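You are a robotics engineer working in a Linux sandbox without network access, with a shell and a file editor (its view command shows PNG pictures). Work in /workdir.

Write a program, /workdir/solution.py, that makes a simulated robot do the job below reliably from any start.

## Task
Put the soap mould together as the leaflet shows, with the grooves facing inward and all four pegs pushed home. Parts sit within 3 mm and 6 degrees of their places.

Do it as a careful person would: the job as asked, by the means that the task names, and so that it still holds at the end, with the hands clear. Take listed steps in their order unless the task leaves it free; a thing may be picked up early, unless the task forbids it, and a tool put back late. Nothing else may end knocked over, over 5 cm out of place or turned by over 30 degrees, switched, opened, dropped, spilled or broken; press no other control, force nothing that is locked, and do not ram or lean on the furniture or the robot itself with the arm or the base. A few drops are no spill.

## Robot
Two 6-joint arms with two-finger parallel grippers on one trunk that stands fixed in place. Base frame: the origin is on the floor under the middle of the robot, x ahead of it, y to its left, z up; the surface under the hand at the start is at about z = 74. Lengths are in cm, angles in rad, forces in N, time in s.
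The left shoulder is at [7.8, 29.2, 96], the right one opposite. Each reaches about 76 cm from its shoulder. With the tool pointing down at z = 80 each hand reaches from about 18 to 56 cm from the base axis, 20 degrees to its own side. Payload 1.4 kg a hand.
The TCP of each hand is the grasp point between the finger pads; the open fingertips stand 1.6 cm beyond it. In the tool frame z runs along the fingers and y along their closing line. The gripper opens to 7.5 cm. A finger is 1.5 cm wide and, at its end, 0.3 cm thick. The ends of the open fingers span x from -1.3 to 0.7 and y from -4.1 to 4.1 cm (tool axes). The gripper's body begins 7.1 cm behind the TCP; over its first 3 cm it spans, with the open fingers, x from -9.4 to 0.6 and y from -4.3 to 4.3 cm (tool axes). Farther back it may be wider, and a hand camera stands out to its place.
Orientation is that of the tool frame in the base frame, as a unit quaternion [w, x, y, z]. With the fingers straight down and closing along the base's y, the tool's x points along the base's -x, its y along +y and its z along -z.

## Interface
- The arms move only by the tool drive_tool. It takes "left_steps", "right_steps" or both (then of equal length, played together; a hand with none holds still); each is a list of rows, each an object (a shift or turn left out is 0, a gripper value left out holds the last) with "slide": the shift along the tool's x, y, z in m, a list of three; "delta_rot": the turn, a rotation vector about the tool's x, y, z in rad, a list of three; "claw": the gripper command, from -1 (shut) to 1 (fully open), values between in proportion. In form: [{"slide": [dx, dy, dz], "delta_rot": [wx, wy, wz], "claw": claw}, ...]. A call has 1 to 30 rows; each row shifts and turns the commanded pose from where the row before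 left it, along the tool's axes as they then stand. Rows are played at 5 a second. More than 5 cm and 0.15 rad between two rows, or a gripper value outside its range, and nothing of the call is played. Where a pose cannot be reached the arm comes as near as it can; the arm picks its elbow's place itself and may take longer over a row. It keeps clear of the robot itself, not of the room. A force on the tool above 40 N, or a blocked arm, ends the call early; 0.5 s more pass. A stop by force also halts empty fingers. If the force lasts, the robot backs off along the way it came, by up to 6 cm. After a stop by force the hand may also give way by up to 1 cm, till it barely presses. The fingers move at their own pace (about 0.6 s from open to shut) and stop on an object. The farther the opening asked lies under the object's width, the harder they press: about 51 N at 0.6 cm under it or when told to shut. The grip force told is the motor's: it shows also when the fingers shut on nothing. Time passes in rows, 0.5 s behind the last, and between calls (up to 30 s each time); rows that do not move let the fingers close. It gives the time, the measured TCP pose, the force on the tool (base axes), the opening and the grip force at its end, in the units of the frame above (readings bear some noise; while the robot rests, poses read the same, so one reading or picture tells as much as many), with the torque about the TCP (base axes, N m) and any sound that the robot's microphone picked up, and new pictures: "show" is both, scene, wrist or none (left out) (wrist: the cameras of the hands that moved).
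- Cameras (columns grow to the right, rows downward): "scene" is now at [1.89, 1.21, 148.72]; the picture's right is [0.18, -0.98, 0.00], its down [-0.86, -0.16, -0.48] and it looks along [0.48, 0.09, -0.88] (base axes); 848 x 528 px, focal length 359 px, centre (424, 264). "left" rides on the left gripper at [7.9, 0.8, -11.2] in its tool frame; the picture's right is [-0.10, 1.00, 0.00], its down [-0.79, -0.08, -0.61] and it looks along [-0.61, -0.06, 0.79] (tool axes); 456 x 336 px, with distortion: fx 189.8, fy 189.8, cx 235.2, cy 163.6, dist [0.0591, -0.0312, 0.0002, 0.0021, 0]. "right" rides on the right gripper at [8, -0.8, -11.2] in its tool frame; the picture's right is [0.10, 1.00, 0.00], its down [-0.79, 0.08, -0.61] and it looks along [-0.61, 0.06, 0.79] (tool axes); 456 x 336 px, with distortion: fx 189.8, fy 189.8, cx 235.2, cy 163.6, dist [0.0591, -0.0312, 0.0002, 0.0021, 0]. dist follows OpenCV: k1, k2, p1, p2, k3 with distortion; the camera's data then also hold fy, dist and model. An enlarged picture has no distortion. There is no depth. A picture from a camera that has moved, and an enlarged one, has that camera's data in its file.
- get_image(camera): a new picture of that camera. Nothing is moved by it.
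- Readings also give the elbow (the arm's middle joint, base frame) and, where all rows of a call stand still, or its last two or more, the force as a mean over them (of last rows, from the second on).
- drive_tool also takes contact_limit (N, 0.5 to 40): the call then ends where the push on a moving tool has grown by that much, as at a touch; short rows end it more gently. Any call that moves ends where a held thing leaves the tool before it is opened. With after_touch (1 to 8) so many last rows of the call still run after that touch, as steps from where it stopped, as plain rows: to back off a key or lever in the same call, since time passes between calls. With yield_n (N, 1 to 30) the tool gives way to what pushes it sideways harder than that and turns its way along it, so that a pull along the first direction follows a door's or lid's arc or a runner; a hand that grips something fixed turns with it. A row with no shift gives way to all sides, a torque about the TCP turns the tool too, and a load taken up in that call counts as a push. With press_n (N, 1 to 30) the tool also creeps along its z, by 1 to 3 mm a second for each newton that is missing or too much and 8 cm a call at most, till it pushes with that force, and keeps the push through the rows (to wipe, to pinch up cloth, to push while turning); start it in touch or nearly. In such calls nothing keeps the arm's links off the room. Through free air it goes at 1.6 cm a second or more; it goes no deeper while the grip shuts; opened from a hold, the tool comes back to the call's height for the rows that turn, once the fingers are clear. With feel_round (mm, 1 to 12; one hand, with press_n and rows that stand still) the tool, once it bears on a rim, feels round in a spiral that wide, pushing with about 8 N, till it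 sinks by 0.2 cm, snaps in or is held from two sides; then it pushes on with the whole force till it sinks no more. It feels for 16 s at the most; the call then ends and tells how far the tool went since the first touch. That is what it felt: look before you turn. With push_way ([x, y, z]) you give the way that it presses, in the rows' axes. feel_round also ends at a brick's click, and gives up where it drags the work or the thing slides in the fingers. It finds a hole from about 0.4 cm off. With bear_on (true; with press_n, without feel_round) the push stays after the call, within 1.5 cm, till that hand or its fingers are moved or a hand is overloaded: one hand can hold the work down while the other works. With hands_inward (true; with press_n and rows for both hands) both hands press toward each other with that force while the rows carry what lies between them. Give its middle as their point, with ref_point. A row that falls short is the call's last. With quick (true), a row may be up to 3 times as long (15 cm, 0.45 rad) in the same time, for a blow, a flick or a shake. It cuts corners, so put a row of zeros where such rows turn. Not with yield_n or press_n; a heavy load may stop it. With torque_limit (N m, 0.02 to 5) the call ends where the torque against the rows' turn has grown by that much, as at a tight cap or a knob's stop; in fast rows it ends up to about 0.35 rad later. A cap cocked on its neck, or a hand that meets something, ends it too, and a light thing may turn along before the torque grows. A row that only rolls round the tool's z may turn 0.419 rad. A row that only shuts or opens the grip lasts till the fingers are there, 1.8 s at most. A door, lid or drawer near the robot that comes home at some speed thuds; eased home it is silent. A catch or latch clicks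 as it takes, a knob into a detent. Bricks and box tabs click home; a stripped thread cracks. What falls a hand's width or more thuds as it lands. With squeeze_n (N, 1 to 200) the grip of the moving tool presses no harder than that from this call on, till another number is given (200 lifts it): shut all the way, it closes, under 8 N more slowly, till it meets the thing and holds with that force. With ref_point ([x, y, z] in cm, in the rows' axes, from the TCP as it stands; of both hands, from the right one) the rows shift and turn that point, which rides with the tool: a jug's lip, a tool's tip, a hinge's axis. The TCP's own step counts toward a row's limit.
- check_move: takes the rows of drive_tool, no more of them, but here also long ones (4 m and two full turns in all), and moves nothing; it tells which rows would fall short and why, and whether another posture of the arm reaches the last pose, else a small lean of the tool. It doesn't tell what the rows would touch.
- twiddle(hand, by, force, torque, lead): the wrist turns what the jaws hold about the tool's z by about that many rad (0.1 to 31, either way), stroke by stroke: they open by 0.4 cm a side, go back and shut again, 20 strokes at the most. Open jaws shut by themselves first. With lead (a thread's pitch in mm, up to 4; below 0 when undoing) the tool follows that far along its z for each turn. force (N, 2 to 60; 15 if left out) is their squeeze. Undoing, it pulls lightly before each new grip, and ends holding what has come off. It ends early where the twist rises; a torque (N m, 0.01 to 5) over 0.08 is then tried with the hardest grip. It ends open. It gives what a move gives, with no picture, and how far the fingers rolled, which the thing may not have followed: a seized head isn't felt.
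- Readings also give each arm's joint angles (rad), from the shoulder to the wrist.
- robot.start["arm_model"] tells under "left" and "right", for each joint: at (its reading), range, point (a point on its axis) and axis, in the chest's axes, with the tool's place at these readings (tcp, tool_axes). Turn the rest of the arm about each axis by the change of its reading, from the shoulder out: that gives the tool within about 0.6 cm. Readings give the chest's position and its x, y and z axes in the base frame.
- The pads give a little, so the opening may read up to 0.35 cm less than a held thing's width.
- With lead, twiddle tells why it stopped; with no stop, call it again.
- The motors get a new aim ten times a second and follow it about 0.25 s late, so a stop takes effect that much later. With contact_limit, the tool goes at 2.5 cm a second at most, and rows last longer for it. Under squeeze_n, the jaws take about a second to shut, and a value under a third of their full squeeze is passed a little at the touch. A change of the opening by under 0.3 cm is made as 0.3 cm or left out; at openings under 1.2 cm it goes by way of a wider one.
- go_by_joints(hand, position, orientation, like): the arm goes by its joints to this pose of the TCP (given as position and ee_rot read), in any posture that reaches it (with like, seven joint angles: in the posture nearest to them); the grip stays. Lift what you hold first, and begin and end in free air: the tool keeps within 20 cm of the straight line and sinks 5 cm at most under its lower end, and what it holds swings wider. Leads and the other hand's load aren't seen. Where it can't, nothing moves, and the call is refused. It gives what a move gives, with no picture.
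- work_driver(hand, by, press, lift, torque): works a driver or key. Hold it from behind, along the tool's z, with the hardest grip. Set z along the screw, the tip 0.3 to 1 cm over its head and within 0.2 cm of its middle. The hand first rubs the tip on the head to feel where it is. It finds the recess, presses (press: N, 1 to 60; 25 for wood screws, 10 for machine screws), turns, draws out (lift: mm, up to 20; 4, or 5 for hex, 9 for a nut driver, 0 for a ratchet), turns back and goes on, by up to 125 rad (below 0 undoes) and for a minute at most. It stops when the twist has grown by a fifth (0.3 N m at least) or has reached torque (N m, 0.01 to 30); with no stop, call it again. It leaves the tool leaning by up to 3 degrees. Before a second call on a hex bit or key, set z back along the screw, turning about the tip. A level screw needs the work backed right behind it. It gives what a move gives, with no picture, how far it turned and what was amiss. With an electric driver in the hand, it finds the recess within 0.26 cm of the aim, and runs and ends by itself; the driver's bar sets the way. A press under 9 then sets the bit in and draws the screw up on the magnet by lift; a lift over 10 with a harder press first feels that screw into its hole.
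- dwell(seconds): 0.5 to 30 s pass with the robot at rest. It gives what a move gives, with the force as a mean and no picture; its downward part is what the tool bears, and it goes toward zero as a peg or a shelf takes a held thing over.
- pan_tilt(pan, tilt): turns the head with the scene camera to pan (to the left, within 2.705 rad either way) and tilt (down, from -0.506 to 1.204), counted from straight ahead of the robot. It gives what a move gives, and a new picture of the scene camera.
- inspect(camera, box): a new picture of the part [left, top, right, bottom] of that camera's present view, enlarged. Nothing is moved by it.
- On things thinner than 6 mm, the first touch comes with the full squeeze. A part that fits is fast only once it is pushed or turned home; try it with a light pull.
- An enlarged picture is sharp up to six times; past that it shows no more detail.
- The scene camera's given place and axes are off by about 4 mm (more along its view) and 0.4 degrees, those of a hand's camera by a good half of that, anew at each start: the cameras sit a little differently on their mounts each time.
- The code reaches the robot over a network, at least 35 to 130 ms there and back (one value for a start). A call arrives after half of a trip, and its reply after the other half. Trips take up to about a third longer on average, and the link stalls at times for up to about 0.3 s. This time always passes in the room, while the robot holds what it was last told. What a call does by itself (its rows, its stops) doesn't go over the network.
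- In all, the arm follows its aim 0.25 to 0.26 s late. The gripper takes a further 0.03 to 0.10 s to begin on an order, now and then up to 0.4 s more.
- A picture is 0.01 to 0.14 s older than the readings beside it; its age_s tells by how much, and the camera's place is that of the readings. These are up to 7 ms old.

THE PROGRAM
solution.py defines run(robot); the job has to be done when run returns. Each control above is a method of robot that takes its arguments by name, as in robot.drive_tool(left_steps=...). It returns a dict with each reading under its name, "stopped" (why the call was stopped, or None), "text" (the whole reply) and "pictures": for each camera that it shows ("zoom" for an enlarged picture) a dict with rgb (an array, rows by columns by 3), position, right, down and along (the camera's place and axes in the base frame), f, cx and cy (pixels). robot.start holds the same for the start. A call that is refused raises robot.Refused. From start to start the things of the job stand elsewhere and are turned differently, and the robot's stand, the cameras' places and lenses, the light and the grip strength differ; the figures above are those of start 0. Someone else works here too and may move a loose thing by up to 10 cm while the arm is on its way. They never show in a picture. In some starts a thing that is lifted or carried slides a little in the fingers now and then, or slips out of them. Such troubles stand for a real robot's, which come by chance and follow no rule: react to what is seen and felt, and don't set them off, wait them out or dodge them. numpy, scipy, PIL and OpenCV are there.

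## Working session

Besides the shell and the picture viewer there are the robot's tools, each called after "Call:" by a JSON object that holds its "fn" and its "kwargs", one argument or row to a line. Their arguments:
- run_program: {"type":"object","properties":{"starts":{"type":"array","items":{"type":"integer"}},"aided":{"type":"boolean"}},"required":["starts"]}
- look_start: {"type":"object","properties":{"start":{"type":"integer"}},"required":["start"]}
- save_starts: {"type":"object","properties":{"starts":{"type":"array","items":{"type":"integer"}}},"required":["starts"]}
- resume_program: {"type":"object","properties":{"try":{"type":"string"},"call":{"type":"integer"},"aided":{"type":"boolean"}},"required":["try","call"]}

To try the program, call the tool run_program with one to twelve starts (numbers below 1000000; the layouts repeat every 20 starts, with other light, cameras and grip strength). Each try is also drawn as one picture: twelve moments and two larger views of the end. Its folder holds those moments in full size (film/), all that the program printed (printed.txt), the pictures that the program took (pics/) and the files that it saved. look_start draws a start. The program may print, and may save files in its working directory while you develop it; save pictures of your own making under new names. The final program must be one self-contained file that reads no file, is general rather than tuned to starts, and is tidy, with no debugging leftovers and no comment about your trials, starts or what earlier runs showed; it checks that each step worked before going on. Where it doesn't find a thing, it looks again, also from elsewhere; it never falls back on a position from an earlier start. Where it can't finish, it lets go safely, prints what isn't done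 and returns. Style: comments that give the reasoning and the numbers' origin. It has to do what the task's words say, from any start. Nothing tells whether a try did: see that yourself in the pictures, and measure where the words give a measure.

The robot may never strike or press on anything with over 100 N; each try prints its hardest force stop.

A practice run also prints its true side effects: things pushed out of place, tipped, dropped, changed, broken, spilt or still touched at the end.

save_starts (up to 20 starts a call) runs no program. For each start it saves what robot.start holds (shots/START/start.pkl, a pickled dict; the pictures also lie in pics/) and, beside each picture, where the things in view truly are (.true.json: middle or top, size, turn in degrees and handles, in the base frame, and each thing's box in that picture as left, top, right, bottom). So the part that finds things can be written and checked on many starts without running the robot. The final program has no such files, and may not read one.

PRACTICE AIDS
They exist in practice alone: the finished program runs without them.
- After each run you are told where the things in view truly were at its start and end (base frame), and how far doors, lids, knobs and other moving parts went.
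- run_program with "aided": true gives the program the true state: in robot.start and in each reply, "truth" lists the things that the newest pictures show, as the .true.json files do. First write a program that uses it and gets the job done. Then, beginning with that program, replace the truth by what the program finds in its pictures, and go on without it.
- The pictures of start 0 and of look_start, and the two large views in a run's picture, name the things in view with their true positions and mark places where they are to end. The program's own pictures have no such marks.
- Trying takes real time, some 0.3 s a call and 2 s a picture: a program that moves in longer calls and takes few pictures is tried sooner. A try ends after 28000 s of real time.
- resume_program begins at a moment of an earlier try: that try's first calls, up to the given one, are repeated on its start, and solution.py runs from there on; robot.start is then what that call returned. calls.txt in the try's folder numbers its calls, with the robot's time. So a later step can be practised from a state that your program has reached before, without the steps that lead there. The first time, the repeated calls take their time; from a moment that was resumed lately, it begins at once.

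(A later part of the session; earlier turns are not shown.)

```bash
cd /workdir && cat src/i_hands.py
```

```text
# ---------------------------------------------------------------------------
# Handling: travelling, taking a part, and bringing it into a seat by sight.
# ---------------------------------------------------------------------------

class Handling:
    TRIES = 14, 6               # at getting a part past the rim of its seat, and at getting it on inside

    def __init__(self, world):
        self.world, self.parked, self.wary = world, set(), True

    # -- travelling ---------------------------------------------------------

    @staticmethod
    def outline(arm):
        """Corners of the hand and its load, in the hand's frame."""
        nodes = [arm.hand] + arm.fingers + [arm.load] * (arm.load is not None)
        return np.vstack([apply(inv(arm.hand.pose) @ node.pose, node.shape.vertices) for node in nodes])

    @staticmethod
    def raised(arm, T, rise):
        """T lifted straight up by so much, or as far as the arm reaches."""
        rises = np.linspace(max(rise, 0), 0, 25)
        poses = shifted(np.tile(T, (len(rises), 1, 1)), np.outer(rises, UP))
        margin = arm.model.margin(poses, least_bend=0.12)
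        return poses[(margin >= min(0.02, margin.max())).argmax()]

    def travel(self, arm, goal, opening=None):
        """Go up and swing over everything on the table, to stop above the goal."""
        if arm.model.margin(self.raised(arm, goal, 12), least_bend=0.12) < -0.02:
            raise Trouble(f"a pose is out of the {arm.side} arm's reach")
        for other in self.world.arms:
            if other is not arm:
                self.park(other)
        self._swing(arm, goal, opening)

    def park(self, arm):
        if arm not in self.parked:
            # At rest the hand is 26 cm from the shoulder; a load that points that way needs the arm stretched out more.
            stretch = np.array([0, 0.6, -0.8, 0.15, 0, 0]) * np.interp(self.outline(arm)[:, 0].max(), [15, 30], [0, 1])
            self._swing(arm, arm.model.pose_at(arm.resting + stretch), None)
            self.parked.add(arm)

    def _swing(self, arm, goal, opening):
        self.parked.discard(arm)
        outline, world = self.outline(arm), self.world
        above = np.array([self.raised(arm, T, SAFE_Z - apply(T, outline)[:, 2].min()) for T in (arm.hand.pose, goal)])
        least, most = arm.model.ranges
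        first, last = np.clip(arm.model.joints_for(above), least, most)

        def between(share, lift, fold):
            # Turning the shoulder lifts the hand even at full stretch; bending the elbow draws it in.
            q = first + (last - first) * share + np.array([0, -lift, 0, 0, 0, 0]) \
                + fold * np.sin(np.pi * share) * np.array([0, -0.55, 1, -0.45, 0, 0])
            return np.clip(q, least + 0.01, most - 0.01)

        def passage(fold):
            """How much of the way meets tall things or the arm's own shoulder, and the lift that clears the rest."""
            for lift in np.arange(0, 0.41, 0.025):
                points = np.array([apply(arm.model.pose_at(between(share, lift, fold)), outline)
                                   for share in np.linspace(0, 1, 13)])
                if (points[..., 2] > np.where(points[..., 0] < TRUNK_X, TRUNK_TOP + 1, SAFE_Z - 0.4)).all():
                    break
            low = points[2:-2][points[2:-2, :, 2] < TABLE_Z + 30]
            at_shoulder = np.linalg.norm((low - ARM_ROOT[arm.side])[:, :2], axis=1) < 9
            return np.sum((world.charted(world.from_other, low) == 0) + 10 * at_shoulder) + abs(fold), lift, fold

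        _, lift, fold = min(map(passage, (0, 0.35, 0.7, -0.5)))
        log("swing", _, lift, fold) if _ or lift else None
        poses = arm.straight(arm.aim, tool_pose(arm.side, first), 2.5)
        if lift:
            poses += arm.swung(first, between(0, lift, fold))
        poses += arm.spaced(lambda share: tool_pose(arm.side, between(share, lift, fold)))
        if lift:
            poses += arm.swung(between(1, lift, fold), last)
        stopped = arm.play(poses, opening)
        if arm.lost_load:
            arm.load.trail = [T @ inv(arm.reading) @ arm.load.pose for T in poses]
        self.check(arm, stopped)
        self.check_free(arm)

    @staticmethod
    def check(arm, stopped):
        if arm.lost_load:
            raise Trouble(f"the {arm.load.name} is no longer in the {arm.side} hand")
        if stopped:
            raise Trouble(f"the {arm.side} arm stopped: {stopped}")

    @staticmethod
    def check_free(arm):
        """A free hand comes to rest within about 4 mm of its command; a board held by its end weighs it down by 1 cm."""
        distance, angle = apart(arm.aim, arm.reading)
        if max(distance, angle / (3 * DEG)) > 1 + (0 if arm.load is None else abs(arm.grip.point[0]) / 14):
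            arm.give_way()
            raise Trouble(f"something holds the {arm.side} hand back")

    def go(self, arm, *goals, row_cm=1.5):
        """A straight move through free air."""
        short = apart(arm.hand.pose, goals[-1])[0] < 1
        self.check(arm, arm.move(*goals, row_cm=row_cm))
        self.check_free(arm)
        if short:
            arm.learn_sag()

    # -- looking ------------------------------------------------------------

    def look(self, arm, middle, doubts, close_ups=(), head_f=1300, starts=10, pressing=False):
        """Measure the hand, and the frames in doubts, with the hand's camera and the head's. A hand that is pressing
        on something bends away from its readings."""
        world = self.world
        views = [world.hand_view(arm)]
        views += [world.hand_view(arm, point, 2.2) for point in close_ups
                  if views[0].shows(views[0].pixels(point)[0], -15)]
        views.append(world.head_view(middle, head_f))
        near = [thing for thing in world.things() if thing.shape.gap(apply(inv(thing.pose), [middle]))[0] < 18]
        far, fits = bool(arm.unseen > 15), []
        for more, starts in [(0, 40 if far else starts), (0.2, 60)] + [(1.0, 120)] * far:
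            # A right match has a support of 0.2 to 0.6 in the hand's view, a match with the wrong edges about 0.1.
            doubt = arm.doubt() + (more + 0.08 * pressing) * doubt_of(1, 2.5)
            fits.append(Fit(views, near or [world.base], world.bodies(), {arm.hand: doubt, **doubts},
                            starts, rounds=4, load=arm.load))
            fits[-1].undo()
            if fits[-1].support(view=0)[0] > (0.3 if far else 0.17):
                break
            log("weak", *fits[-1].support(view=0))
        fit = max(fits, key=lambda fit: fit.support(view=0)[0] - 0.02 * fits.index(fit))
        # Someone may have moved a thing. Right after a survey only those that are measured are held to this.
        for thing in world.loose():
            support, count = fit.support(*world.group(thing))
            if count > 40 and support < (0.2 if thing in doubts else 0.12 * self.wary) * thing.plainness:
                log("missing", thing.name, support, count, fit)
                thing.found = not thing.fallen
                raise Trouble(f"the {thing.name} is not where it was")
        support, count = fit.support(world.base, *(thing for thing in near if thing.plainness == 1), view=0)
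        if count > 40 and support < 0.15:
            log("lost", support, count, fit)
            raise Trouble(f"the {arm.side} hand's camera does not show what it should")
        fit.redo()
        arm.seen()
        return fit

    def look_at(self, arm, thing, share=0.4):
        """Measure the hand against a thing that is not held; share is 1 if that has not been seen for a while."""
        root = thing.chain()[-1]
        if self.world.holder(thing):
            doubts = {thing: share * doubt_of(0.3, 1.5)}
        else:
            doubts = {root: share * root.doubt(0.3, 1.2), **self.world.play_in(root, share)}
        doubts.setdefault(thing, doubt_of([0.1, 0.06, 0.06], [1.5, 0.5, 0.4]))
        return self.look(arm, apply(thing.pose, thing.shape.bounds.mean(0)), doubts)

    def look_at_load(self, arm, seat, slid=0.1, swung=0.3, pressing=False):
        """Measure the load against the seat. Since the last look it may have slid along the fingers (cm) and swung
        between the pads (degrees); held by a round piece, it swings more easily."""
        part, before = arm.load, arm.grasp.local
        swing = swung + 1.5 * (part.kind == "peg")
        doubts = {arm.grasp: doubt_of([0.03 + 0.1 * slid + 0.01 * swung, 0.03, slid], [0.4, swing, 0.3])}
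        if arm.grip.rough:
            doubts = {arm.grasp: doubt_of(slid, 1 + 10 * slid)}
        if seat.parent is not None:
            shoved = 2.0 if pressing and seat.sideways else 1.0
            doubts[seat.parent] = flat_doubt(0.12 * shoved, 0.4 * shoved)
            doubts.update(self.world.play_in(seat.parent, min(3 * slid, 1)))
        for holder in seat.holders:
            holder.part.pose = holder.nominal
            doubts[holder.part] = doubt_of([0.07, 0.07, 0.001], [0.3, 0.01, 0.2])
        reach = 0.9 * part.shape.bounds[1, 0]
        ends = [apply(part.pose, [s * reach, 0, 1]) for s in (BOTH if reach > 1 else [0])]
        fit = self.look(arm, apply(part.pose, [0, 0, 1]), doubts, ends, head_f=60000 / (2 * reach + 14),
                        starts=40 if swung > 1 else 10, pressing=pressing)
        support, count = fit.support(part)
        if support < 0.2 * part.plainness and count > 10 and (not pressing or seat.short_by(part) > seat.depth - 0.5):
            # A wide search finds some match anywhere, so it is believed only if that is plainly the better one.
            wide = Fit(fit.views, [part], self.world.bodies(), {arm.grasp: doubt_of([0.5, 0.05, 0.8], [1, 10, 1])}, 80, 4)
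            log("wide", support, *wide.support(), own_step(before, arm.grasp.local), wide)
            if wide.support()[0] < max(1.7 * support, 0.25 * part.plainness):
                wide.undo()
        arm.grip.pose = inv(part.pose) @ arm.hand.pose
        return fit

    def get_acquainted(self, arm):
        """First look over the base: how far off the readings are, and where the camera truly sits on the hand."""
        world, root = self.world, ARM_ROOT[arm.side]
        toward = world.base.pose[:3, 3] + [0, arm.sign * 12, 0] - root
        out = unit(toward * [1, 1, 0])
        place = root * [1, 1, 0] + out * min(toward @ out, 42) + UP * TABLE_Z
        for opening in (FULL_OPENING, 4.0, 6.0):
            self.travel(arm, pose(place, downward(np.arctan2(-out[1], -out[0]), 10 * DEG)), opening)
            self.look(arm, place, {})
            seen_at = arm.camera.pose
            view = world.hand_view(arm, arm.hand.pose[:3, 3], 2.2)
            arm.camera.local = arm.mount
            fit = Fit([view], arm.fingers, world.bodies(), {arm.camera: doubt_of(0.25, 0.15)}, starts=40, rounds=4)
            log("mount", own_step(arm.mount, arm.camera.local), *fit.support(), fit)
            arm.hand.pose = seen_at @ inv(arm.camera.local)
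            arm.model.learn(arm.joints, arm.hand.pose, 1.0)
            if fit.support()[0] > 0.33:
                break
        arm.acquainted = True

    def look_round(self):
        """Look for lost things across the table with the hands' cameras, which so see behind what hides them from the head."""
        world = self.world
        for arm, heading in itertools.product(world.arms, np.array([-20, 10, 40]) * DEG):
            if arm.load is None and arm.acquainted and not all(thing.found for thing in world.loose()):
                place = ARM_ROOT[arm.side] * [1, 1, 0] + rot_z(arm.sign * heading)[:, 0] * 42 + UP * (TABLE_Z + 15)
                self.travel(arm, pose(place, downward(arm.sign * (heading + np.pi / 2), 0)), FULL_OPENING)
                view = self.look(arm, place * [1, 1, 0] + UP * TABLE_Z, {}).views[0]
                world.search_all(TableMap([view]))

    # -- taking -------------------------------------------------------------

    def come_down(self, arm, thing, goal, opening):
        """Bring the empty hand over a thing and then down to the pose goal(), which follows that thing."""
        if self.world.holder(thing):
            self._swing(arm, backed_off(goal(), Handover.WAIT), opening)
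        else:
            self.travel(arm, backed_off(goal()), opening)
        self.look_at(arm, thing, 1.0)
        for _ in range(3):
            self.go(arm, backed_off(goal()), row_cm=2.5)
            self.look_at(arm, thing)
            distance, angle = apart(backed_off(goal()), arm.hand.pose)
            if distance < 0.6 and angle < 2 * DEG:
                break
        for _ in range(3):
            self.go(arm, goal(), row_cm=1.0)
            self.look_at(arm, thing)
            distance, angle = apart(goal(), arm.hand.pose)
            if distance < 0.25 and angle < 1 * DEG:
                break

    def seize(self, hop):
        arm, part, grip = hop.arm, hop.part, hop.grip

        def on(frame):
            return frame.pose @ pose(R=rot_z(hop.start)) @ grip.pose

        def goal():
            # A part that leans in its stand is set upright by the closing fingers.
            upright = on(part.seat if part.parent in self.world.stands else part)
            return upright @ pose(own_step(upright, on(part))[:3] * [1, 0, 1])

        self.come_down(arm, part, goal, grip.opening)
        off = own_step(on(part), arm.hand.pose)
        arm.set_opening(0)
        if not grip.width - 0.45 < arm.gap < grip.span + 0.25:
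            gap = arm.gap
            if gap < grip.width / 2 and not self.world.holder(part):
                self.world.lose(part)
            arm.set_opening(grip.opening)
            self.go(arm, backed_off(arm.hand.pose), row_cm=1.0)
            raise Trouble(f"the fingers closed to {gap:.1f} cm on the {part.name}")
        if part.seat is not None:
            part.seat.release()
        # The pads centre the part and turn it parallel to themselves.
        arm.load, arm.grip = part, copy.copy(grip)
        arm.grip.pose = grip.shut_to(arm.gap) @ pose(off[:3] * [1, 0, 1], rot_y(off[4]))
        arm.grasp.local = pose(grip.pad)
        part.ride_on(arm.grasp)
        part.pose = arm.hand.pose @ inv(arm.grip.pose)

    def take(self, hop):
        seat = hop.part.seat
        self.seize(hop)
        way, depth = (UP, 0.0) if seat is None else (seat.pose[:3, :3] @ seat.way, seat.depth)
        self.go(hop.arm, shifted(hop.arm.hand.pose, way * (depth + 0.8)), row_cm=0.8)

    def hand_over(self, plan):
        """Pick up a lying part, if it is not yet held, and pass it upright to the other hand."""
        giver, part = plan.give.arm, plan.part
        if giver.load is None:
            self.take(plan.give)
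        air = Seat("the air", part.kind, None, plan.place)
        self.travel(giver, plan.place @ giver.grip.pose)
        self.look_at_load(giver, air, 0.35, 2.0)
        self.go(giver, plan.place @ giver.grip.pose)
        try:
            self.seize(plan.take)
        except Trouble:
            plan.take.arm.move(backed_off(plan.take.arm.hand.pose, plan.WAIT))
            self.park(plan.take.arm)
            raise
        giver.load = None
        giver.set_opening(giver.grip.opening + 0.8)
        self.go(giver, backed_off(giver.hand.pose, plan.WAIT))
        self.park(giver)

    def pull(self, pull):
        """Draw a thing nearer. Returns whether it is found about where it should have slid to."""
        arm, thing, distance = pull.arm, pull.thing, pull.distance
        self.come_down(arm, thing, lambda: pull.hand(-pull.BEHIND), pull.opening)
        touch, command, drawn = pull.hand(), pull.hand(-pull.BEHIND), -pull.BEHIND
        while drawn < distance - 0.4:
            # The wrist gives way, which lifts the fingertips; each step makes up for that.
            off = step_between(touch, arm.hand.pose)[:3]
            command = shifted(command, pull.way * min(distance - drawn, 1.2) - UP * 0.7 * off[2])
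            self.check(arm, arm.move(command, row_cm=0.6))
            drawn = step_between(touch, arm.hand.pose)[:3] @ pull.way
            log("pulled", drawn, off[2], arm.force)
            if apart(command, arm.hand.pose)[0] > 6:
                break
        free = pull.hand(drawn - pull.BEHIND)
        thing.pose = pull.outcome(max(drawn, 0))
        self.go(arm, shifted(free, UP * 0.3), backed_off(free))
        views = [self.world.head_view(thing.pose[:3, 3], 1100)]
        thing.found = self.world.fit_alone(thing, views, 1.0, 5, starts=60)[0] > self.world.BORNE_OUT
        return thing.found

    # -- placing ------------------------------------------------------------

    @staticmethod
    def hand_at(hop, out, aside=(0, 0, 0)):
        """The hand's pose with its load that far short of home."""
        seat, place = hop.seat, pose(hop.seat.way * out + aside)
        if seat.sideways and out < 0:
            # A push from the side bends the wrist, 28 cm up. Bending it the other way keeps the board upright.
            place = pose(UP * 28 + aside, rot_x(-out / 28)) @ pose(UP * -28)
        return seat.pose @ place @ pose(R=rot_z(hop.turn)) @ hop.arm.grip.pose

    def put(self, hop):
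        """Bring the load into the hop's seat and let go. Returns whether it is right home."""
        arm, part, seat, entry = hop.arm, hop.part, hop.seat, hop.seat.depth + 0.3
        self.travel(arm, self.hand_at(hop, 0, seat.approach))
        views = self.look_at_load(arm, seat, 0.35, 1.0).views
        if part.kind in GROOVES and groove_sign(part, views, self.world.bodies()) < -0.3:
            part.pose = part.pose @ pose(R=rot_z(np.pi))
            arm.grip.pose = inv(part.pose) @ arm.hand.pose
            raise Trouble(f"the {part.name} has its grooves the other way")
        low = self.hand_at(hop, 0, seat.approach)
        self.go(arm, self.raised(arm, low, arm.hand.pose[2, 3] - low[2, 3] - 1.5), low, row_cm=2.0)
        self.look_at_load(arm, seat, 0.15)
        try:
            if seat.depth:
                self.go(arm, self.hand_at(hop, entry, UP * 0.15 * seat.sideways), row_cm=0.5)
                self.look_at_load(arm, seat)
            home = self.work_in(hop)
        except Trouble:
            if not arm.lost_load:
                self.back_out(hop)
            raise
        self.let_go(arm, seat)
        return home

    def back_out(self, hop):
        """Draw the load clear of its seat. One that is well in, or does not come, is left there instead, for with
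        it the hand would carry off half the mould."""
        arm, seat = hop.arm, hop.seat
        if seat.short_by(hop.part) > seat.depth / 2:
            stopped = arm.move(self.hand_at(hop, seat.depth + 0.8))
            if not stopped and apart(arm.aim, arm.reading)[0] < 1.0:
                return
        self.let_go(arm, seat)

    def press_home(self, hop):
        """Take hold of a part that stands proud of its seat and push it in."""
        self.seize(hop)
        try:
            self.look_at_load(hop.arm, hop.seat)
            self.work_in(hop)
        finally:
            self.let_go(hop.arm, hop.seat)

    def work_in(self, hop):
        """Move the load home in stages. The fits are about as close as the arm's scatter, so a part may catch on a
        rim; it is then drawn back and tried again a little to one side. Returns whether it is right home."""
        arm, part, seat = hop.arm, hop.part, hop.seat
        # The arm yields 1 cm to 25 N from below but to 2.5 N from the side; `give` makes a firm, harmless push.
        # Stages of 1.56 times that also meet the second rim of a short divider, half way down, with that push.
        give = 1.5 if seat.sideways else 0.55
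        enough = 4 if seat.sideways else 20     # N; the base slides at about 5
        stages = [*np.arange(seat.depth - give, 0, -1.56 * give), -0.6 * give]
        hover = UP * 0.05 * seat.sideways       # a side board slides more easily just off the base
        across = np.array([[1, 0, 0], np.cross(seat.way, [1, 0, 0]) * (0.5 if seat.sideways else 1)])
        stage, failures = sum(out > max(seat.short_by(part), 0) for out in stages), collections.Counter()
        again, harder = False, 0.0
        while stage < len(stages):
            out, tries, at_rim = stages[stage], failures[stage], stage == 0 and seat.depth > 0
            if tries > self.TRIES[not at_rim] / (1 + (out < 0)) and seat.short_by(part) < min(seat.depth / 2, 0.9):
                # So near home the part stays put, and a fresh grip may do what this one cannot.
                return False
            if tries > self.TRIES[not at_rim]:
                raise Trouble(f"the {part.name} does not go into its seat")
            # The tries spread out like the seeds of a sunflower. Inside the seat it takes more to shift the part,
            # and one that sticks there is pushed harder, if there is force to spare.
            radius = (0.045 if at_rim else 0.11) * np.sqrt(max(tries - 1, 0))
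            aside = hover + radius * np.array([np.cos(2.4 * tries), np.sin(2.4 * tries)]) @ across
            spare = arm.force @ seat.pose[:3, :3] @ seat.way < enough
            harder = min(harder + 0.18 * spare, 0.55) if again and not at_rim else 0.0
            if again:
                back = min(np.inf if at_rim else seat.short_by(part) + 0.6 * give, seat.depth + 0.3)
                self.check(arm, arm.move(self.hand_at(hop, back, aside), row_cm=give))
                if at_rim:
                    arm.learn_sag()
            self.check(arm, arm.move(self.hand_at(hop, out - harder, aside), row_cm=0.6 * give))
            # Caught at one end, a part swings between the pads under some 5 N, and the hand hardly lags.
            allowed = seat.slack if out < 0 else out + 0.6 * give
            if out < 0 or stage < 2 or seat.short_by(part) > allowed - 0.1:
                self.look_at_load(arm, seat, 0.08, 3, pressing=True)
            log("stage", out, "try", tries, "short", seat.short_by(part), own_step(self.hand_at(hop, out), arm.hand.pose), arm.force)
            again = seat.short_by(part) > allowed
            if again and seat.short_by(part) > max(seat.depth - 0.8, seat.depth / 2):
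                stage = 0
            failures[stage] += again
            stage += not again
        return True

    def let_go(self, arm, seat):
        part, grip = arm.load, arm.grip
        # The push is taken off first, or the hand would spring on when the fingers open.
        arm.move(shifted(arm.hand.pose, seat.pose[:3, :3] @ seat.way * -0.05))
        arm.set_opening(grip.opening)
        arm.load, part.fallen = None, False
        part.ride_on(None)
        if seat.parent is None:
            part.pose = pose([*part.pose[:2, 3], seat.pose[2, 3]], rot_z(yaw_of(part.pose)))
        else:
            part.pose = seat.pose
            seat.take(part)
        self.go(arm, backed_off(arm.hand.pose), row_cm=1.0)
        self.look_at(arm, part, 0.4 if seat.parent is self.world.base else 1.0)
        log("let go", part.name, own_step(seat.pose, part.pose))

    def lay_down(self, arm):
        """The last resort: lower the load on to a free stretch of the table, the way it was taken, and let go."""
        part, grip, obstacles = arm.load, arm.grip, Obstacles(self.world, [arm.load])
        turned = part.shape.vertices @ grip.attitude.T
        hovering = pose([*-turned[:, :2].mean(0), 0.6 - turned[:, 2].min()], grip.attitude)
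        places = sorted((seat.pose @ hovering for seat in free_places(self.world, part)),
                        key=lambda T: -arm.model.margin(T @ grip.pose))
        hand = next(T @ grip.pose for T in places if obstacles.room_for_part(T, part.shape) > 0.5
                    and obstacles.lets_in(T @ grip.pose, grip.opening, 0.4))
        self.travel(arm, hand)
        arm.move(hand, shifted(hand, UP * -0.6))
        arm.set_opening(grip.opening)
        self.world.lose(part)
        arm.load = None
        self.go(arm, backed_off(arm.hand.pose))
```

```bash
cd /workdir && cat src/g_world.py
```

```text
# ---------------------------------------------------------------------------
# What is known of the table: the parts, the seats that can take them, and the
# looks that keep this up to date. The head stays still, so its camera is the
# reference for all places.
# ---------------------------------------------------------------------------

def flat_doubt(cm, deg):
    """Spreads of a thing that stands on a level face."""
    return doubt_of([cm, cm, 0.001], [0.01, 0.01, deg])


class Part(Node):
    def __init__(self, kind, number=None):
        super().__init__(kind if number is None else f"{kind} {number}", np.eye(4), SHAPES[kind])
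        self.kind, self.seat, self.found, self.fallen = kind, None, False, False
        self.mishaps = collections.Counter()    # by arm and grip
        self.trail = []                         # the way along which it has slipped from a hand

    def doubt(self, cm, deg):
        """Spreads of a loose thing. One that has fallen over may also be tilted, most of all about its length."""
        return doubt_of(1.3 * cm, [2.5 * deg, deg, deg]) if self.fallen else flat_doubt(cm, deg)

    @property
    def plainness(self):
        """How plainly its edges show beside those of the other things; a peg is dark, round and mostly shaded."""
        return 0.4 if self.kind == "peg" else 1.0

    @property
    def turns(self):
        """Turns about the upright axis that leave the part as it was."""
        return {"end board": [0.0], "side board": [0.0], "peg": np.arange(24) * 15 * DEG}.get(self.kind, [0.0, np.pi])


class Seat:
    """A place for one kind of part. Drawn out along `way` by `depth`, the part is just clear of it."""

    def __init__(self, name, kind, parent, local, depth=0.0, way=UP, holders=()):
        self.name, self.kind, self.parent, self.local = name, kind, parent, local
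        self.depth, self.way, self.holders = depth, np.array(way, float), holders
        self.part, self.risk = None, 0.0

    @property
    def nominal(self):
        return self.local if self.parent is None else self.parent.pose @ self.local

    @property
    def pose(self):
        """The nominal pose, following the boards that hold the part wherever their play has put them."""
        T = self.nominal
        holders = [seat for seat in self.holders if seat.part is not None]
        if not holders:
            return T
        x = np.array([apply(inv(T), seat.nominal[:3, 3])[0] * (len(holders) > 1) for seat in holders])
        shifts = np.array([apply(inv(T) @ seat.part.pose @ inv(seat.nominal) @ T, [at, 0, 3]) - [at, 0, 3]
                           for seat, at in zip(holders, x)])
        return T @ pose(shifts.mean(0) * [1, 1, 0], rot_z(shifts[:, 1] @ x / (x @ x + 1e-9)))

    @property
    def sideways(self):
        return not self.way[2]

    @property
    def approach(self):
        """Where a part comes down to before it enters. Side boards and pegs keep wide of what they have to pass."""
        passing = self.sideways or self.kind == "peg" and bool(self.holders)
        return self.way * (self.depth + 0.3) + ([0, -0.7, 0.4] if passing else [0, 0, 0.7])

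    @property
    def slack(self):
        """How far short of home a part may seem. A side board must let the pegs' points into their holes; a divider
        sinks by its own weight, and is hard to measure once it is down in the mould."""
        return 0.22 if self.sideways else 0.45 if "divider" in self.kind else 0.25

    def short_by(self, part):
        """How far the farther end of a part is from home; a side board is judged at the height of its holes."""
        reach = 7.4 if part.kind == "end board" else part.shape.bounds[1, 0]
        ends = apply(inv(self.pose) @ part.pose, [[s * reach, 0, 2.5 * self.sideways] for s in BOTH])
        return (ends @ self.way).max()

    def take(self, part):
        part.ride_on(self.parent)
        self.part, part.seat = part, self

    def release(self):
        self.part.ride_on(None)
        self.part.seat = None
        self.part = None


def mould_seats(base):
    """The seats of the mould, step by step as on the leaflet."""
    def seat(kind, x, y, z, quarters, depth, holders=(), way=UP):
        return Seat(f"{kind} at ({x:.0f}, {y:.0f})", kind, base, pose([x, y, z], rot_z(quarters * np.pi / 2)),
                    depth, way, holders)

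    floor = BASE_TOP - POCKET_DEPTH
    ends = [seat("end board", s * END_X, 0, floor, s, POCKET_DEPTH) for s in BOTH]
    sides = [seat("side board", 0, s * SIDE_Y, BASE_TOP, 1 + s, 3.6, ends, way=[0, -1, 0]) for s in BOTH]
    pegs = [seat("peg", s * END_X, t * PEG_Y, BASE_TOP, 1 + t, TENON_TOP - POCKET_DEPTH, [end])
            for s, end in zip(BOTH, ends) for t in BOTH]
    longs = [seat("long divider", 0, y, BASE_TOP, 0, 5.0, ends) for y in LONG_Y]
    shorts = [seat("short divider", x, 0, BASE_TOP, 1, 5.0, sides) for x in SHORT_X]
    battens = [seat("batten", 0, s * DOWEL_Y, floor + 5.58, 0, 1.62, ends) for s in BOTH]
    return [ends, sides, pegs, longs, shorts, battens]


# The level faces by which each thing is looked for: length, width, height above the table, material, and where
# the thing's own frame may lie relative to the face. Racks show best by the dividers in them.
CUES = {
    "base": [(33, 23, BASE_TOP, RED_WOOD, [pose()])],
    "long rack": [(24.6, 0.5, RACK_FLOOR + 5, WHITE, [pose([0, -y, 0]) for y in LONG_SLOTS]),
                  (14, 7.4, 1.95, RACK_WOOD, [pose()])],
    "short rack": [(15.4, 0.5, RACK_FLOOR + 5, WHITE, [pose([0, -y, 0]) for y in SHORT_SLOTS]),
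                   (14.3, 10, 1.95, RACK_WOOD, [pose(R=rot_z(np.pi / 2))])],
    "side board": [(31, 1.4, 5, BROWN_WOOD, [pose()])],
    "end board": [(22, 1.8, 4.8, PALE_WOOD, [pose()]), (14.8, 1.8, 5.58, PALE_WOOD, [pose()])],
    "batten": [(29, 2, 1.3, DARK_WOOD, [pose()])],
    "peg block": [(14, 3.6, BLOCK_TOP, RACK_WOOD, [pose(R=rot_z(np.pi / 2))])],
}
# The grooves of a board: their places along it, and its half thickness and height.
GROOVES = {"end board": (LONG_Y, 0.9, 5.58), "side board": (SHORT_X, 0.7, 5.0)}


def groove_sign(board, views, things):
    """Toward 1 where the grooves show on the side on which the board's pose has them, toward -1 where on the other.
    On the top or the face, a groove differs from the wood beside it by a tint of 0.35 or more, the grain by 0.03."""
    places, half, top = GROOVES[board.kind]
    votes = []
    for view, side in itertools.product(views, BOTH):
        points = apply(board.pose, [[x + along, side * y, z] for along in (-0.8, 0.8, 0) for x in places
                                    for y, z in ((half - 0.2, top), (half, 1.5), (half, 3.5))])
        eye, uv = view.camera.pose[:3, 3], view.pixels(points)[0]
        reach, _, normal, _ = look_along(eye, unit(points - eye), things)
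        seen = (reach > np.linalg.norm(points - eye, axis=1) - 0.3) & ((normal * unit(eye - points)).sum(1) > 0.3)
        tints = tint_of(view.colours(uv.reshape(3, -1, 2))) * [1, 3, 2]
        contrast = np.linalg.norm(tints[:2] - tints[2], axis=2).min(0)
        votes.extend(side * np.minimum(contrast / 0.17 - 1, 1)[(seen & view.shows(uv)).reshape(3, -1)[:2].all(0)])
    return sum(votes) / (len(votes) + 2)


Match = collections.namedtuple("Match", "merit support share pose")


class World:
    HEAD = 0.12, 1.0        # pan and tilt from which the whole table shows
    TILES = [(x, y, 77) for x in (35, 66) for y in (-32, 15, 62)]
    BORNE_OUT, PLAIN = 0.3, 0.45    # in its true place a thing has a support of 0.4 to 0.7, in a false one under 0.25

    def __init__(self, robot):
        self.robot = robot
        self.arms = [Arm(robot, side) for side in ("left", "right")]
        self.base = Part("base")
        self.stands = [Part(kind) for kind in ("long rack", "short rack", "peg block")]
        self.steps = mould_seats(self.base)
        self.parts = [Part(step[0].kind, k + 1) for step in self.steps for k in range(len(step))]
        self.slots = []
        for stand, kind, slots, floor, depth in zip(
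                self.stands, ("long divider", "short divider", "peg"), (LONG_SLOTS, SHORT_SLOTS, SHORT_SLOTS),
                (RACK_FLOOR, RACK_FLOOR, BLOCK_FLOOR), (1.95, 1.95, BLOCK_TOP)):
            for y, part in zip(slots, self.of_kind(kind)):
                self.slots.append(Seat(f"{stand.kind} at {y:.0f}", kind, stand, pose([0, y, floor]), depth - floor))
                part.pose = self.slots[-1].pose
                self.slots[-1].take(part)
        self.head = self.picture = self.table = self.map = self.record = None
        self.from_edge = self.from_other = np.full((1, 1), 99.0)
        self.levelled = False

    def of_kind(self, kind):
        return [part for part in self.parts if part.kind == kind]

    def group(self, thing):
        """A thing and all that rides on it."""
        return [other for other in [self.base] + self.stands + self.parts if thing in other.chain()]

    def play_in(self, thing, share=1.0):
        """Doubts about the parts in a stand. Its slots are 2.4 mm too wide, so a jolt leaves a divider leaning by 10
        degrees; its holes let a peg lean by 6."""
        return {part: share * (doubt_of([0.07, 0.07, 0.02], [3, 3, 0.01]) if part.kind == "peg" else
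                               doubt_of([0.15, 0.08, 0.02], [6, 0.1, 0.4]))
                for part in self.parts if part.parent is thing and thing in self.stands}

    def holder(self, thing):
        """The arm that holds a thing, if any."""
        return next((arm for arm in self.arms if arm.hand in thing.chain()), None)

    def things(self):
        """All parts and stands whose places are known."""
        return [thing for thing in [self.base] + self.stands + self.parts
                if self.holder(thing) or thing.chain()[-1].found]

    def bodies(self):
        return self.things() + [node for arm in self.arms for node in arm.body]

    # -- pictures -----------------------------------------------------------

    def turn_head(self):
        self.picture = self.robot.pan_tilt(pan=self.HEAD[0], tilt=self.HEAD[1])["pictures"]["scene"]
        self.head = Node("head camera", camera_pose(self.picture))
        view = View(self.picture, self.head, None, self.bare)
        view.measure_table()
        self.table = view.table

    def _enlarge(self, name, picture, camera, point, zoom):
        height, width = picture["rgb"].shape[:2]
        half = np.array([width, height]) / (2 * zoom)
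        local = apply(inv(camera.pose), point)
        middle = local[:2] / max(local[2], 1) * picture["f"] + [picture["cx"], picture["cy"]]
        middle = np.clip(middle, half, [width, height] - half)
        box = np.r_[middle - half, middle + half].round().astype(int).tolist()
        return self.robot.inspect(camera=name, box=box)["pictures"]["zoom"]

    def head_view(self, point, f):
        """An enlarged picture from the head, centred on a point, with about this focal length."""
        picture = self._enlarge("scene", self.picture, self.head, point, min(f / self.picture["f"], 6))
        camera = Node("zoom", inv(camera_pose(self.picture)) @ camera_pose(picture), parent=self.head)
        view = View(picture, camera, self.table, self.bare)
        view.measure_table()
        return view

    def hand_view(self, arm, point=(0, 0, 0), zoom=1.0):
        picture = self._enlarge(arm.side, arm.picture, arm.camera, point, zoom)
        camera = Node("zoom", inv(arm.reading @ arm.mount) @ camera_pose(picture), parent=arm.camera)
        view = View(picture, camera, arm.table, self.bare)
        if zoom == 1:
            view.measure_table()
            arm.table = view.table
        return view

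    # -- surveys ------------------------------------------------------------

    def fit_alone(self, thing, views, cm, deg, starts=1):
        """Fit a loose thing, with what rides on it. Returns its support and the number of its visible marks."""
        group = self.group(thing)
        views = [view for view in views if view.shows(view.pixels(thing.pose[:3, 3])[0], 10)]
        if not views:
            return 0.0, 0
        others = [other for other in self.bodies() if other not in group]
        # Until the head camera's place is refined, the table may seem a few millimetres too high or low.
        doubt = thing.doubt(cm, deg) if self.levelled else doubt_of([cm, cm, 0.3], [0.3, 0.3, deg])
        fit = Fit(views, group, group + others, {thing: doubt, **self.play_in(thing)}, starts, rounds=3, spacing=7)
        # The base tells by itself, whatever has become of the parts on it.
        support, count = max(fit.support(), fit.support(thing)) if thing is self.base else fit.support()
        return support * min(count / (30 * thing.plainness), 1) / thing.plainness**0.5, count

    def overlaps(self, thing):
        """Whether a thing in its present pose would be inside another one."""
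        core = apply(thing.pose, thing.shape.bounds.mean(0) + np.outer(np.linspace(-0.3, 0.3, 7), [1, 0, 0])
                     * np.ptp(thing.shape.bounds, axis=0))
        return any(other.shape.gap(apply(inv(other.pose), core)).min() < 0.2
                   for other in self.things() if thing not in other.chain())

    def search_standing(self, thing, table_map):
        """Look for a thing all over the table, among the places that no other thing takes up. Returns its support."""
        group = self.group(thing)
        best, kept = 0.0, [node.local for node in group]
        last, thing.fallen = kept, False
        for *face, frames in CUES.get(thing.kind, []):
            tried = 0
            for place in table_map.rectangles(*face):
                if best > self.PLAIN or tried > 5:
                    break
                for frame in frames:
                    for node, local in zip(group, last):
                        node.local = local
                    # What rides on a thing tells its ends apart; it will not have been turned right round.
                    thing.pose = min((place @ pose(R=rot_z(turn)) @ frame for turn in thing.turns),
                                     key=lambda T: apart(T, thing.pose)[1])
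                    if not self.overlaps(thing):
                        tried += 1 / len(frames)
                        support, _ = self.fit_alone(thing, table_map.views, 0.6, 1.5, starts=12)
                        if support > best and not self.overlaps(thing):
                            best, kept = support, [node.local for node in group]
        for node, local in zip(group, kept):
            node.local = local
        return best

    def search_fallen(self, part, table_map):
        """Try a part in every attitude where its colour shows unaccounted for. Returns its support."""
        part.fallen, last, shape, obstacles = True, part.pose, part.shape, Obstacles(self, [part])
        middle, length = shape.bounds.mean(0), np.ptp(shape.bounds, axis=0).max()
        rolls = [rot_y(np.pi / 2)] if part.kind == "peg" else [rot_x(roll) for roll in np.arange(-120, 121, 30) * DEG]

        def rested(patch, poses):
            # One camera tells distance badly, but a part has to rest on something.
            return [rest for T in poses for rest in obstacles.rests(T, shape, patch.eye)]

        def guesses(patch, slope):
            attitudes = [rot_y(slope * DEG) @ rot_z(turn) @ R for turn in (0, np.pi) for R in rolls]
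            poses = [patch.place @ pose(R=R) @ pose(-middle) for R in attitudes + [np.eye(3)] * (part.kind == "peg")]
            poses = rested(patch, [patch.aligned(shape, T) for T in poses])
            return sorted((patch.aligned(shape, T) for T in poses), key=lambda T: -patch.share(shape, T))[:16]

        def fitted(patch, T, cm, deg):
            part.pose = T
            support, count = self.fit_alone(part, table_map.views, cm, deg, starts=20)
            T = part.pose
            share = patch.share(shape, T) * (obstacles.room_for_part(T, shape) > -0.8)
            # A board's plain back matches its grooved face too, so it is the sum of what is borne out that counts.
            merit = (support - 0.15) * count * share * (1 - 0.02 * apart(last, T)[1]) * (share > 0.45)
            return Match(merit if obstacles.bears(T, shape) else merit / 2, support, share, T)

        # The chart may fall 2 cm short of the rim of a thing that is no part.
        patches = table_map.patches(shape.material, self.bodies(), functools.partial(self.bare, margin=2))
        best = Match(0.0, 0.0, 0.0, last)
        for slope, patch in itertools.product((0, -20, 20), patches):
            if patch.length > 0.35 * length and best.support * best.share < self.PLAIN:
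                rough = sorted((fitted(patch, T, 0.5, 3) for T in guesses(patch, slope)), key=lambda match: -match.merit)
                fine = [fitted(patch, T, 0.3, 2) for T in rested(patch, [match.pose for match in rough[:5]])]
                log("fallen", slope, *[f"{m.merit:.0f}/{m.support:.2f}/{m.share:.2f}/{apply(m.pose, middle)[2]:.1f}/{tilt_of(m.pose) / DEG:.0f}" for m in sorted(fine, key=lambda m: -m.merit)[:4]])
                best = max([best] + fine, key=lambda match: match.merit)
        if best.merit:
            part.pose = min(rested(patches[0], [best.pose]), key=lambda rest: abs(rest - best.pose)[2, 3])
        # On the base, which is of much the same hue, a peg has faint edges, but its outline still tells.
        return max(best.support, 0.65 * best.share * (part.kind == "peg"))

    def search_seats(self, part, views, least):
        """Look for a part in the empty seats of its kind, where it may have fallen back in. Returns whether it shows
        in one with at least that support."""
        last = part.pose
        for seat in self.slots + sum(self.steps, []):
            if seat.kind == part.kind and seat.part is None and seat.parent.found:
                part.pose = seat.pose
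                seat.take(part)
                doubt = self.play_in(seat.parent).get(part, doubt_of(0.1, 1))
                support, count = Fit(views, [part], self.bodies(), {part: doubt}, starts=20).support()
                log("in seat?", seat.name, support, count)
                if support > least * part.plainness**0.5 and count > 10:
                    return True
                seat.release()
        part.pose = last
        return False

    def turn_right(self, board, views, last):
        """Settle which way round a board is that has just been found."""
        if groove_sign(board, views, self.bodies()) < 0:
            board.pose = board.pose @ pose(R=rot_z(np.pi))
        if board.kind == "side board" and board.fallen:
            # It looks the same upside down and end for end, but will not have spun round in its fall.
            last = min(board.trail + [last], key=lambda T: np.linalg.norm((T - board.pose)[:2, 3]))
            board.pose = min(board.pose, board.pose @ pose(UP * 5, rot_y(np.pi)), key=lambda T: apart(T, last)[1] + 3 * (T[2, 2] < -0.7))
        board.trail = []

    def search(self, thing, table_map):
        last = thing.pose
        support = self.search_standing(thing, table_map)
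        if support < self.PLAIN and thing in self.parts and self.record is not None:
            standing, thing.pose = thing.pose, last
            fallen = self.search_fallen(thing, table_map)
            if fallen < support + 0.05:
                thing.pose, thing.fallen = standing, False
            support = max(support, fallen)
            if self.search_seats(thing, table_map.views, max(self.BORNE_OUT, 0.8 * support)):
                support, thing.fallen = 1.0, False
        thing.found = support > self.BORNE_OUT
        if not thing.found:
            thing.pose = last
        elif thing.kind in GROOVES and thing.seat is None:
            self.turn_right(thing, table_map.views, last)
        log("search", thing.name, support, thing.fallen, thing.pose[:3, 3], yaw_of(thing.pose) / DEG, tilt_of(thing.pose) / DEG)

    def search_all(self, table_map):
        for thing in self.loose():
            if not thing.found:
                self.search(thing, table_map)

    def lose(self, part):
        """The part is not where it was thought to be."""
        if part.seat is not None:
            part.seat.release()
        part.ride_on(None)
        part.found = False

    def loose(self):
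        """The things that stand on the table by themselves, the large ones first."""
        things = [thing for thing in [self.base] + self.stands + self.parts if thing.parent is None]
        return sorted(things, key=lambda thing: [*CUES, thing.kind].index(thing.kind))

    def survey(self):
        """Find everything anew that is no longer in its last known place. The arms must be out of the way."""
        self.map = TableMap([self.head_view(point, 1100) for point in self.TILES], self.record)
        for thing in self.loose():
            thing.found = thing.found and self.fit_alone(thing, self.map.views, 0.3, 1, starts=8)[0] > self.BORNE_OUT
        self.search_all(self.map)
        if not self.levelled:
            self.level()
            self.search_all(self.map)
            self.chart()
        elif all(thing.found and not thing.fallen for thing in self.loose()):
            self.chart()

    def examine(self):
        """Measure the mounted parts one by one. Those that are gone leave their seats; returns those not home."""
        mounted, proud = self.group(self.base)[1:], []
        views = [self.head_view(apply(self.base.pose, [s * 7.5, t * 5.5, 5]), 2200)
                 for s, t in itertools.product(BOTH, BOTH) if mounted]
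        self.fit_alone(self.base, views, 0.1, 0.4)
        for part in mounted:
            seat = part.seat
            part.pose = seat.pose
            doubt = doubt_of([0.07, 0.3, 0.02], [1, 0.1, 1]) if seat.sideways else doubt_of([0.06, 0.05, 0.3], [0.7, 1, 0.2])
            for share in (1, 4):
                # The wide search is only for a part that the narrow one does not find.
                support, count = Fit(views, [part], self.bodies(), {part: doubt * share}, starts=20 * share).support()
                if support > 0.2 * part.plainness:
                    break
            log("examined", part.name, support, count, seat.short_by(part), own_step(seat.pose, part.pose))
            if support < 0.15 * part.plainness and count > 10:
                # It may only be hard to see; it counts as gone if it shows somewhere else.
                self.lose(part)
                self.search(part, self.map)
                if not part.found:
                    part.pose = seat.pose
                    seat.take(part)
            elif seat.short_by(part) > min(seat.slack, 0.3):
                proud.append(part)
        return proud

    def level(self):
        """Everything stands on the table, which fixes the head camera's height and lean."""
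        found = [thing for thing in self.loose() if thing.found]
        if len(found) < 4:
            raise Trouble("too few of the parts show on the table")
        eye = self.head.pose[:3, 3]
        for thing in found:
            p = thing.pose[:3, 3]
            thing.pose = pose(eye + (p - eye) * (TABLE_Z - eye[2]) / (p[2] - eye[2]), rot_z(yaw_of(thing.pose)))
        doubts = {thing: flat_doubt(0.5, 1) for thing in found}
        Fit(self.map.views, self.things(), self.bodies(), {self.head: doubt_of(0.4, 0.4), **doubts}, rounds=5)
        self.map.layers.clear()
        self.levelled = True

    def chart(self):
        """Chart the table top in cells of 1 cm: how far each is from its edge and from things that are no parts."""
        step = self.map.PX
        xy = self.map.xy[::step, ::step]
        tints, clipped = self.map.tints(0)
        off = cv2.blur(excess(tints, clipped, [-0.3, 0, 0]), (step, step))
        green = ((abs(off) < [0.55, 0.085, 0.12]).all(-1) & tints.any(-1))[::step, ::step]
        eye = self.head.pose[:3, 3]
        rays = unit(np.dstack([xy, np.full(xy.shape[:2], TABLE_Z)]).reshape(-1, 3) - eye)
        hidden = look_along(eye, rays, self.bodies())[1].reshape(green.shape)
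        parts = ((hidden != TABLE) & (hidden != ROBOT)).astype(np.uint8)
        # The table's legs are green too, but narrow.
        top = cv2.morphologyEx(green | cv2.dilate(parts, np.ones((3, 3))), cv2.MORPH_OPEN, np.ones((9, 9)),
                               borderValue=0)
        _, labels, sizes, _ = cv2.connectedComponentsWithStats(top)
        outline = cv2.convexHull(np.argwhere(labels == 1 + sizes[1:, -1].argmax())[:, ::-1])
        top = cv2.fillConvexPoly(np.zeros_like(top), outline, 1)
        bare = cv2.medianBlur(green.astype(np.uint8), 3)
        other = top & (1 - cv2.dilate(bare | (hidden != TABLE), np.ones((3, 3))))
        other = cv2.dilate(cv2.medianBlur(other, 3), np.ones((3, 3)))
        self.from_edge, self.from_other = (cv2.distanceTransform(free, cv2.DIST_L2, 5) for free in (top, 1 - other))
        self.record = self.map.record(self.bodies())

    def bare(self, points, margin=0.0):
        return np.minimum(self.charted(self.from_edge, points), self.charted(self.from_other, points)) > margin

    def charted(self, chart, points):
        cell = np.clip((points[..., :2] - TableMap.LOW).round().astype(int), 0, np.array(chart.shape) - 1)
        return chart[cell[..., 0], cell[..., 1]]
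```

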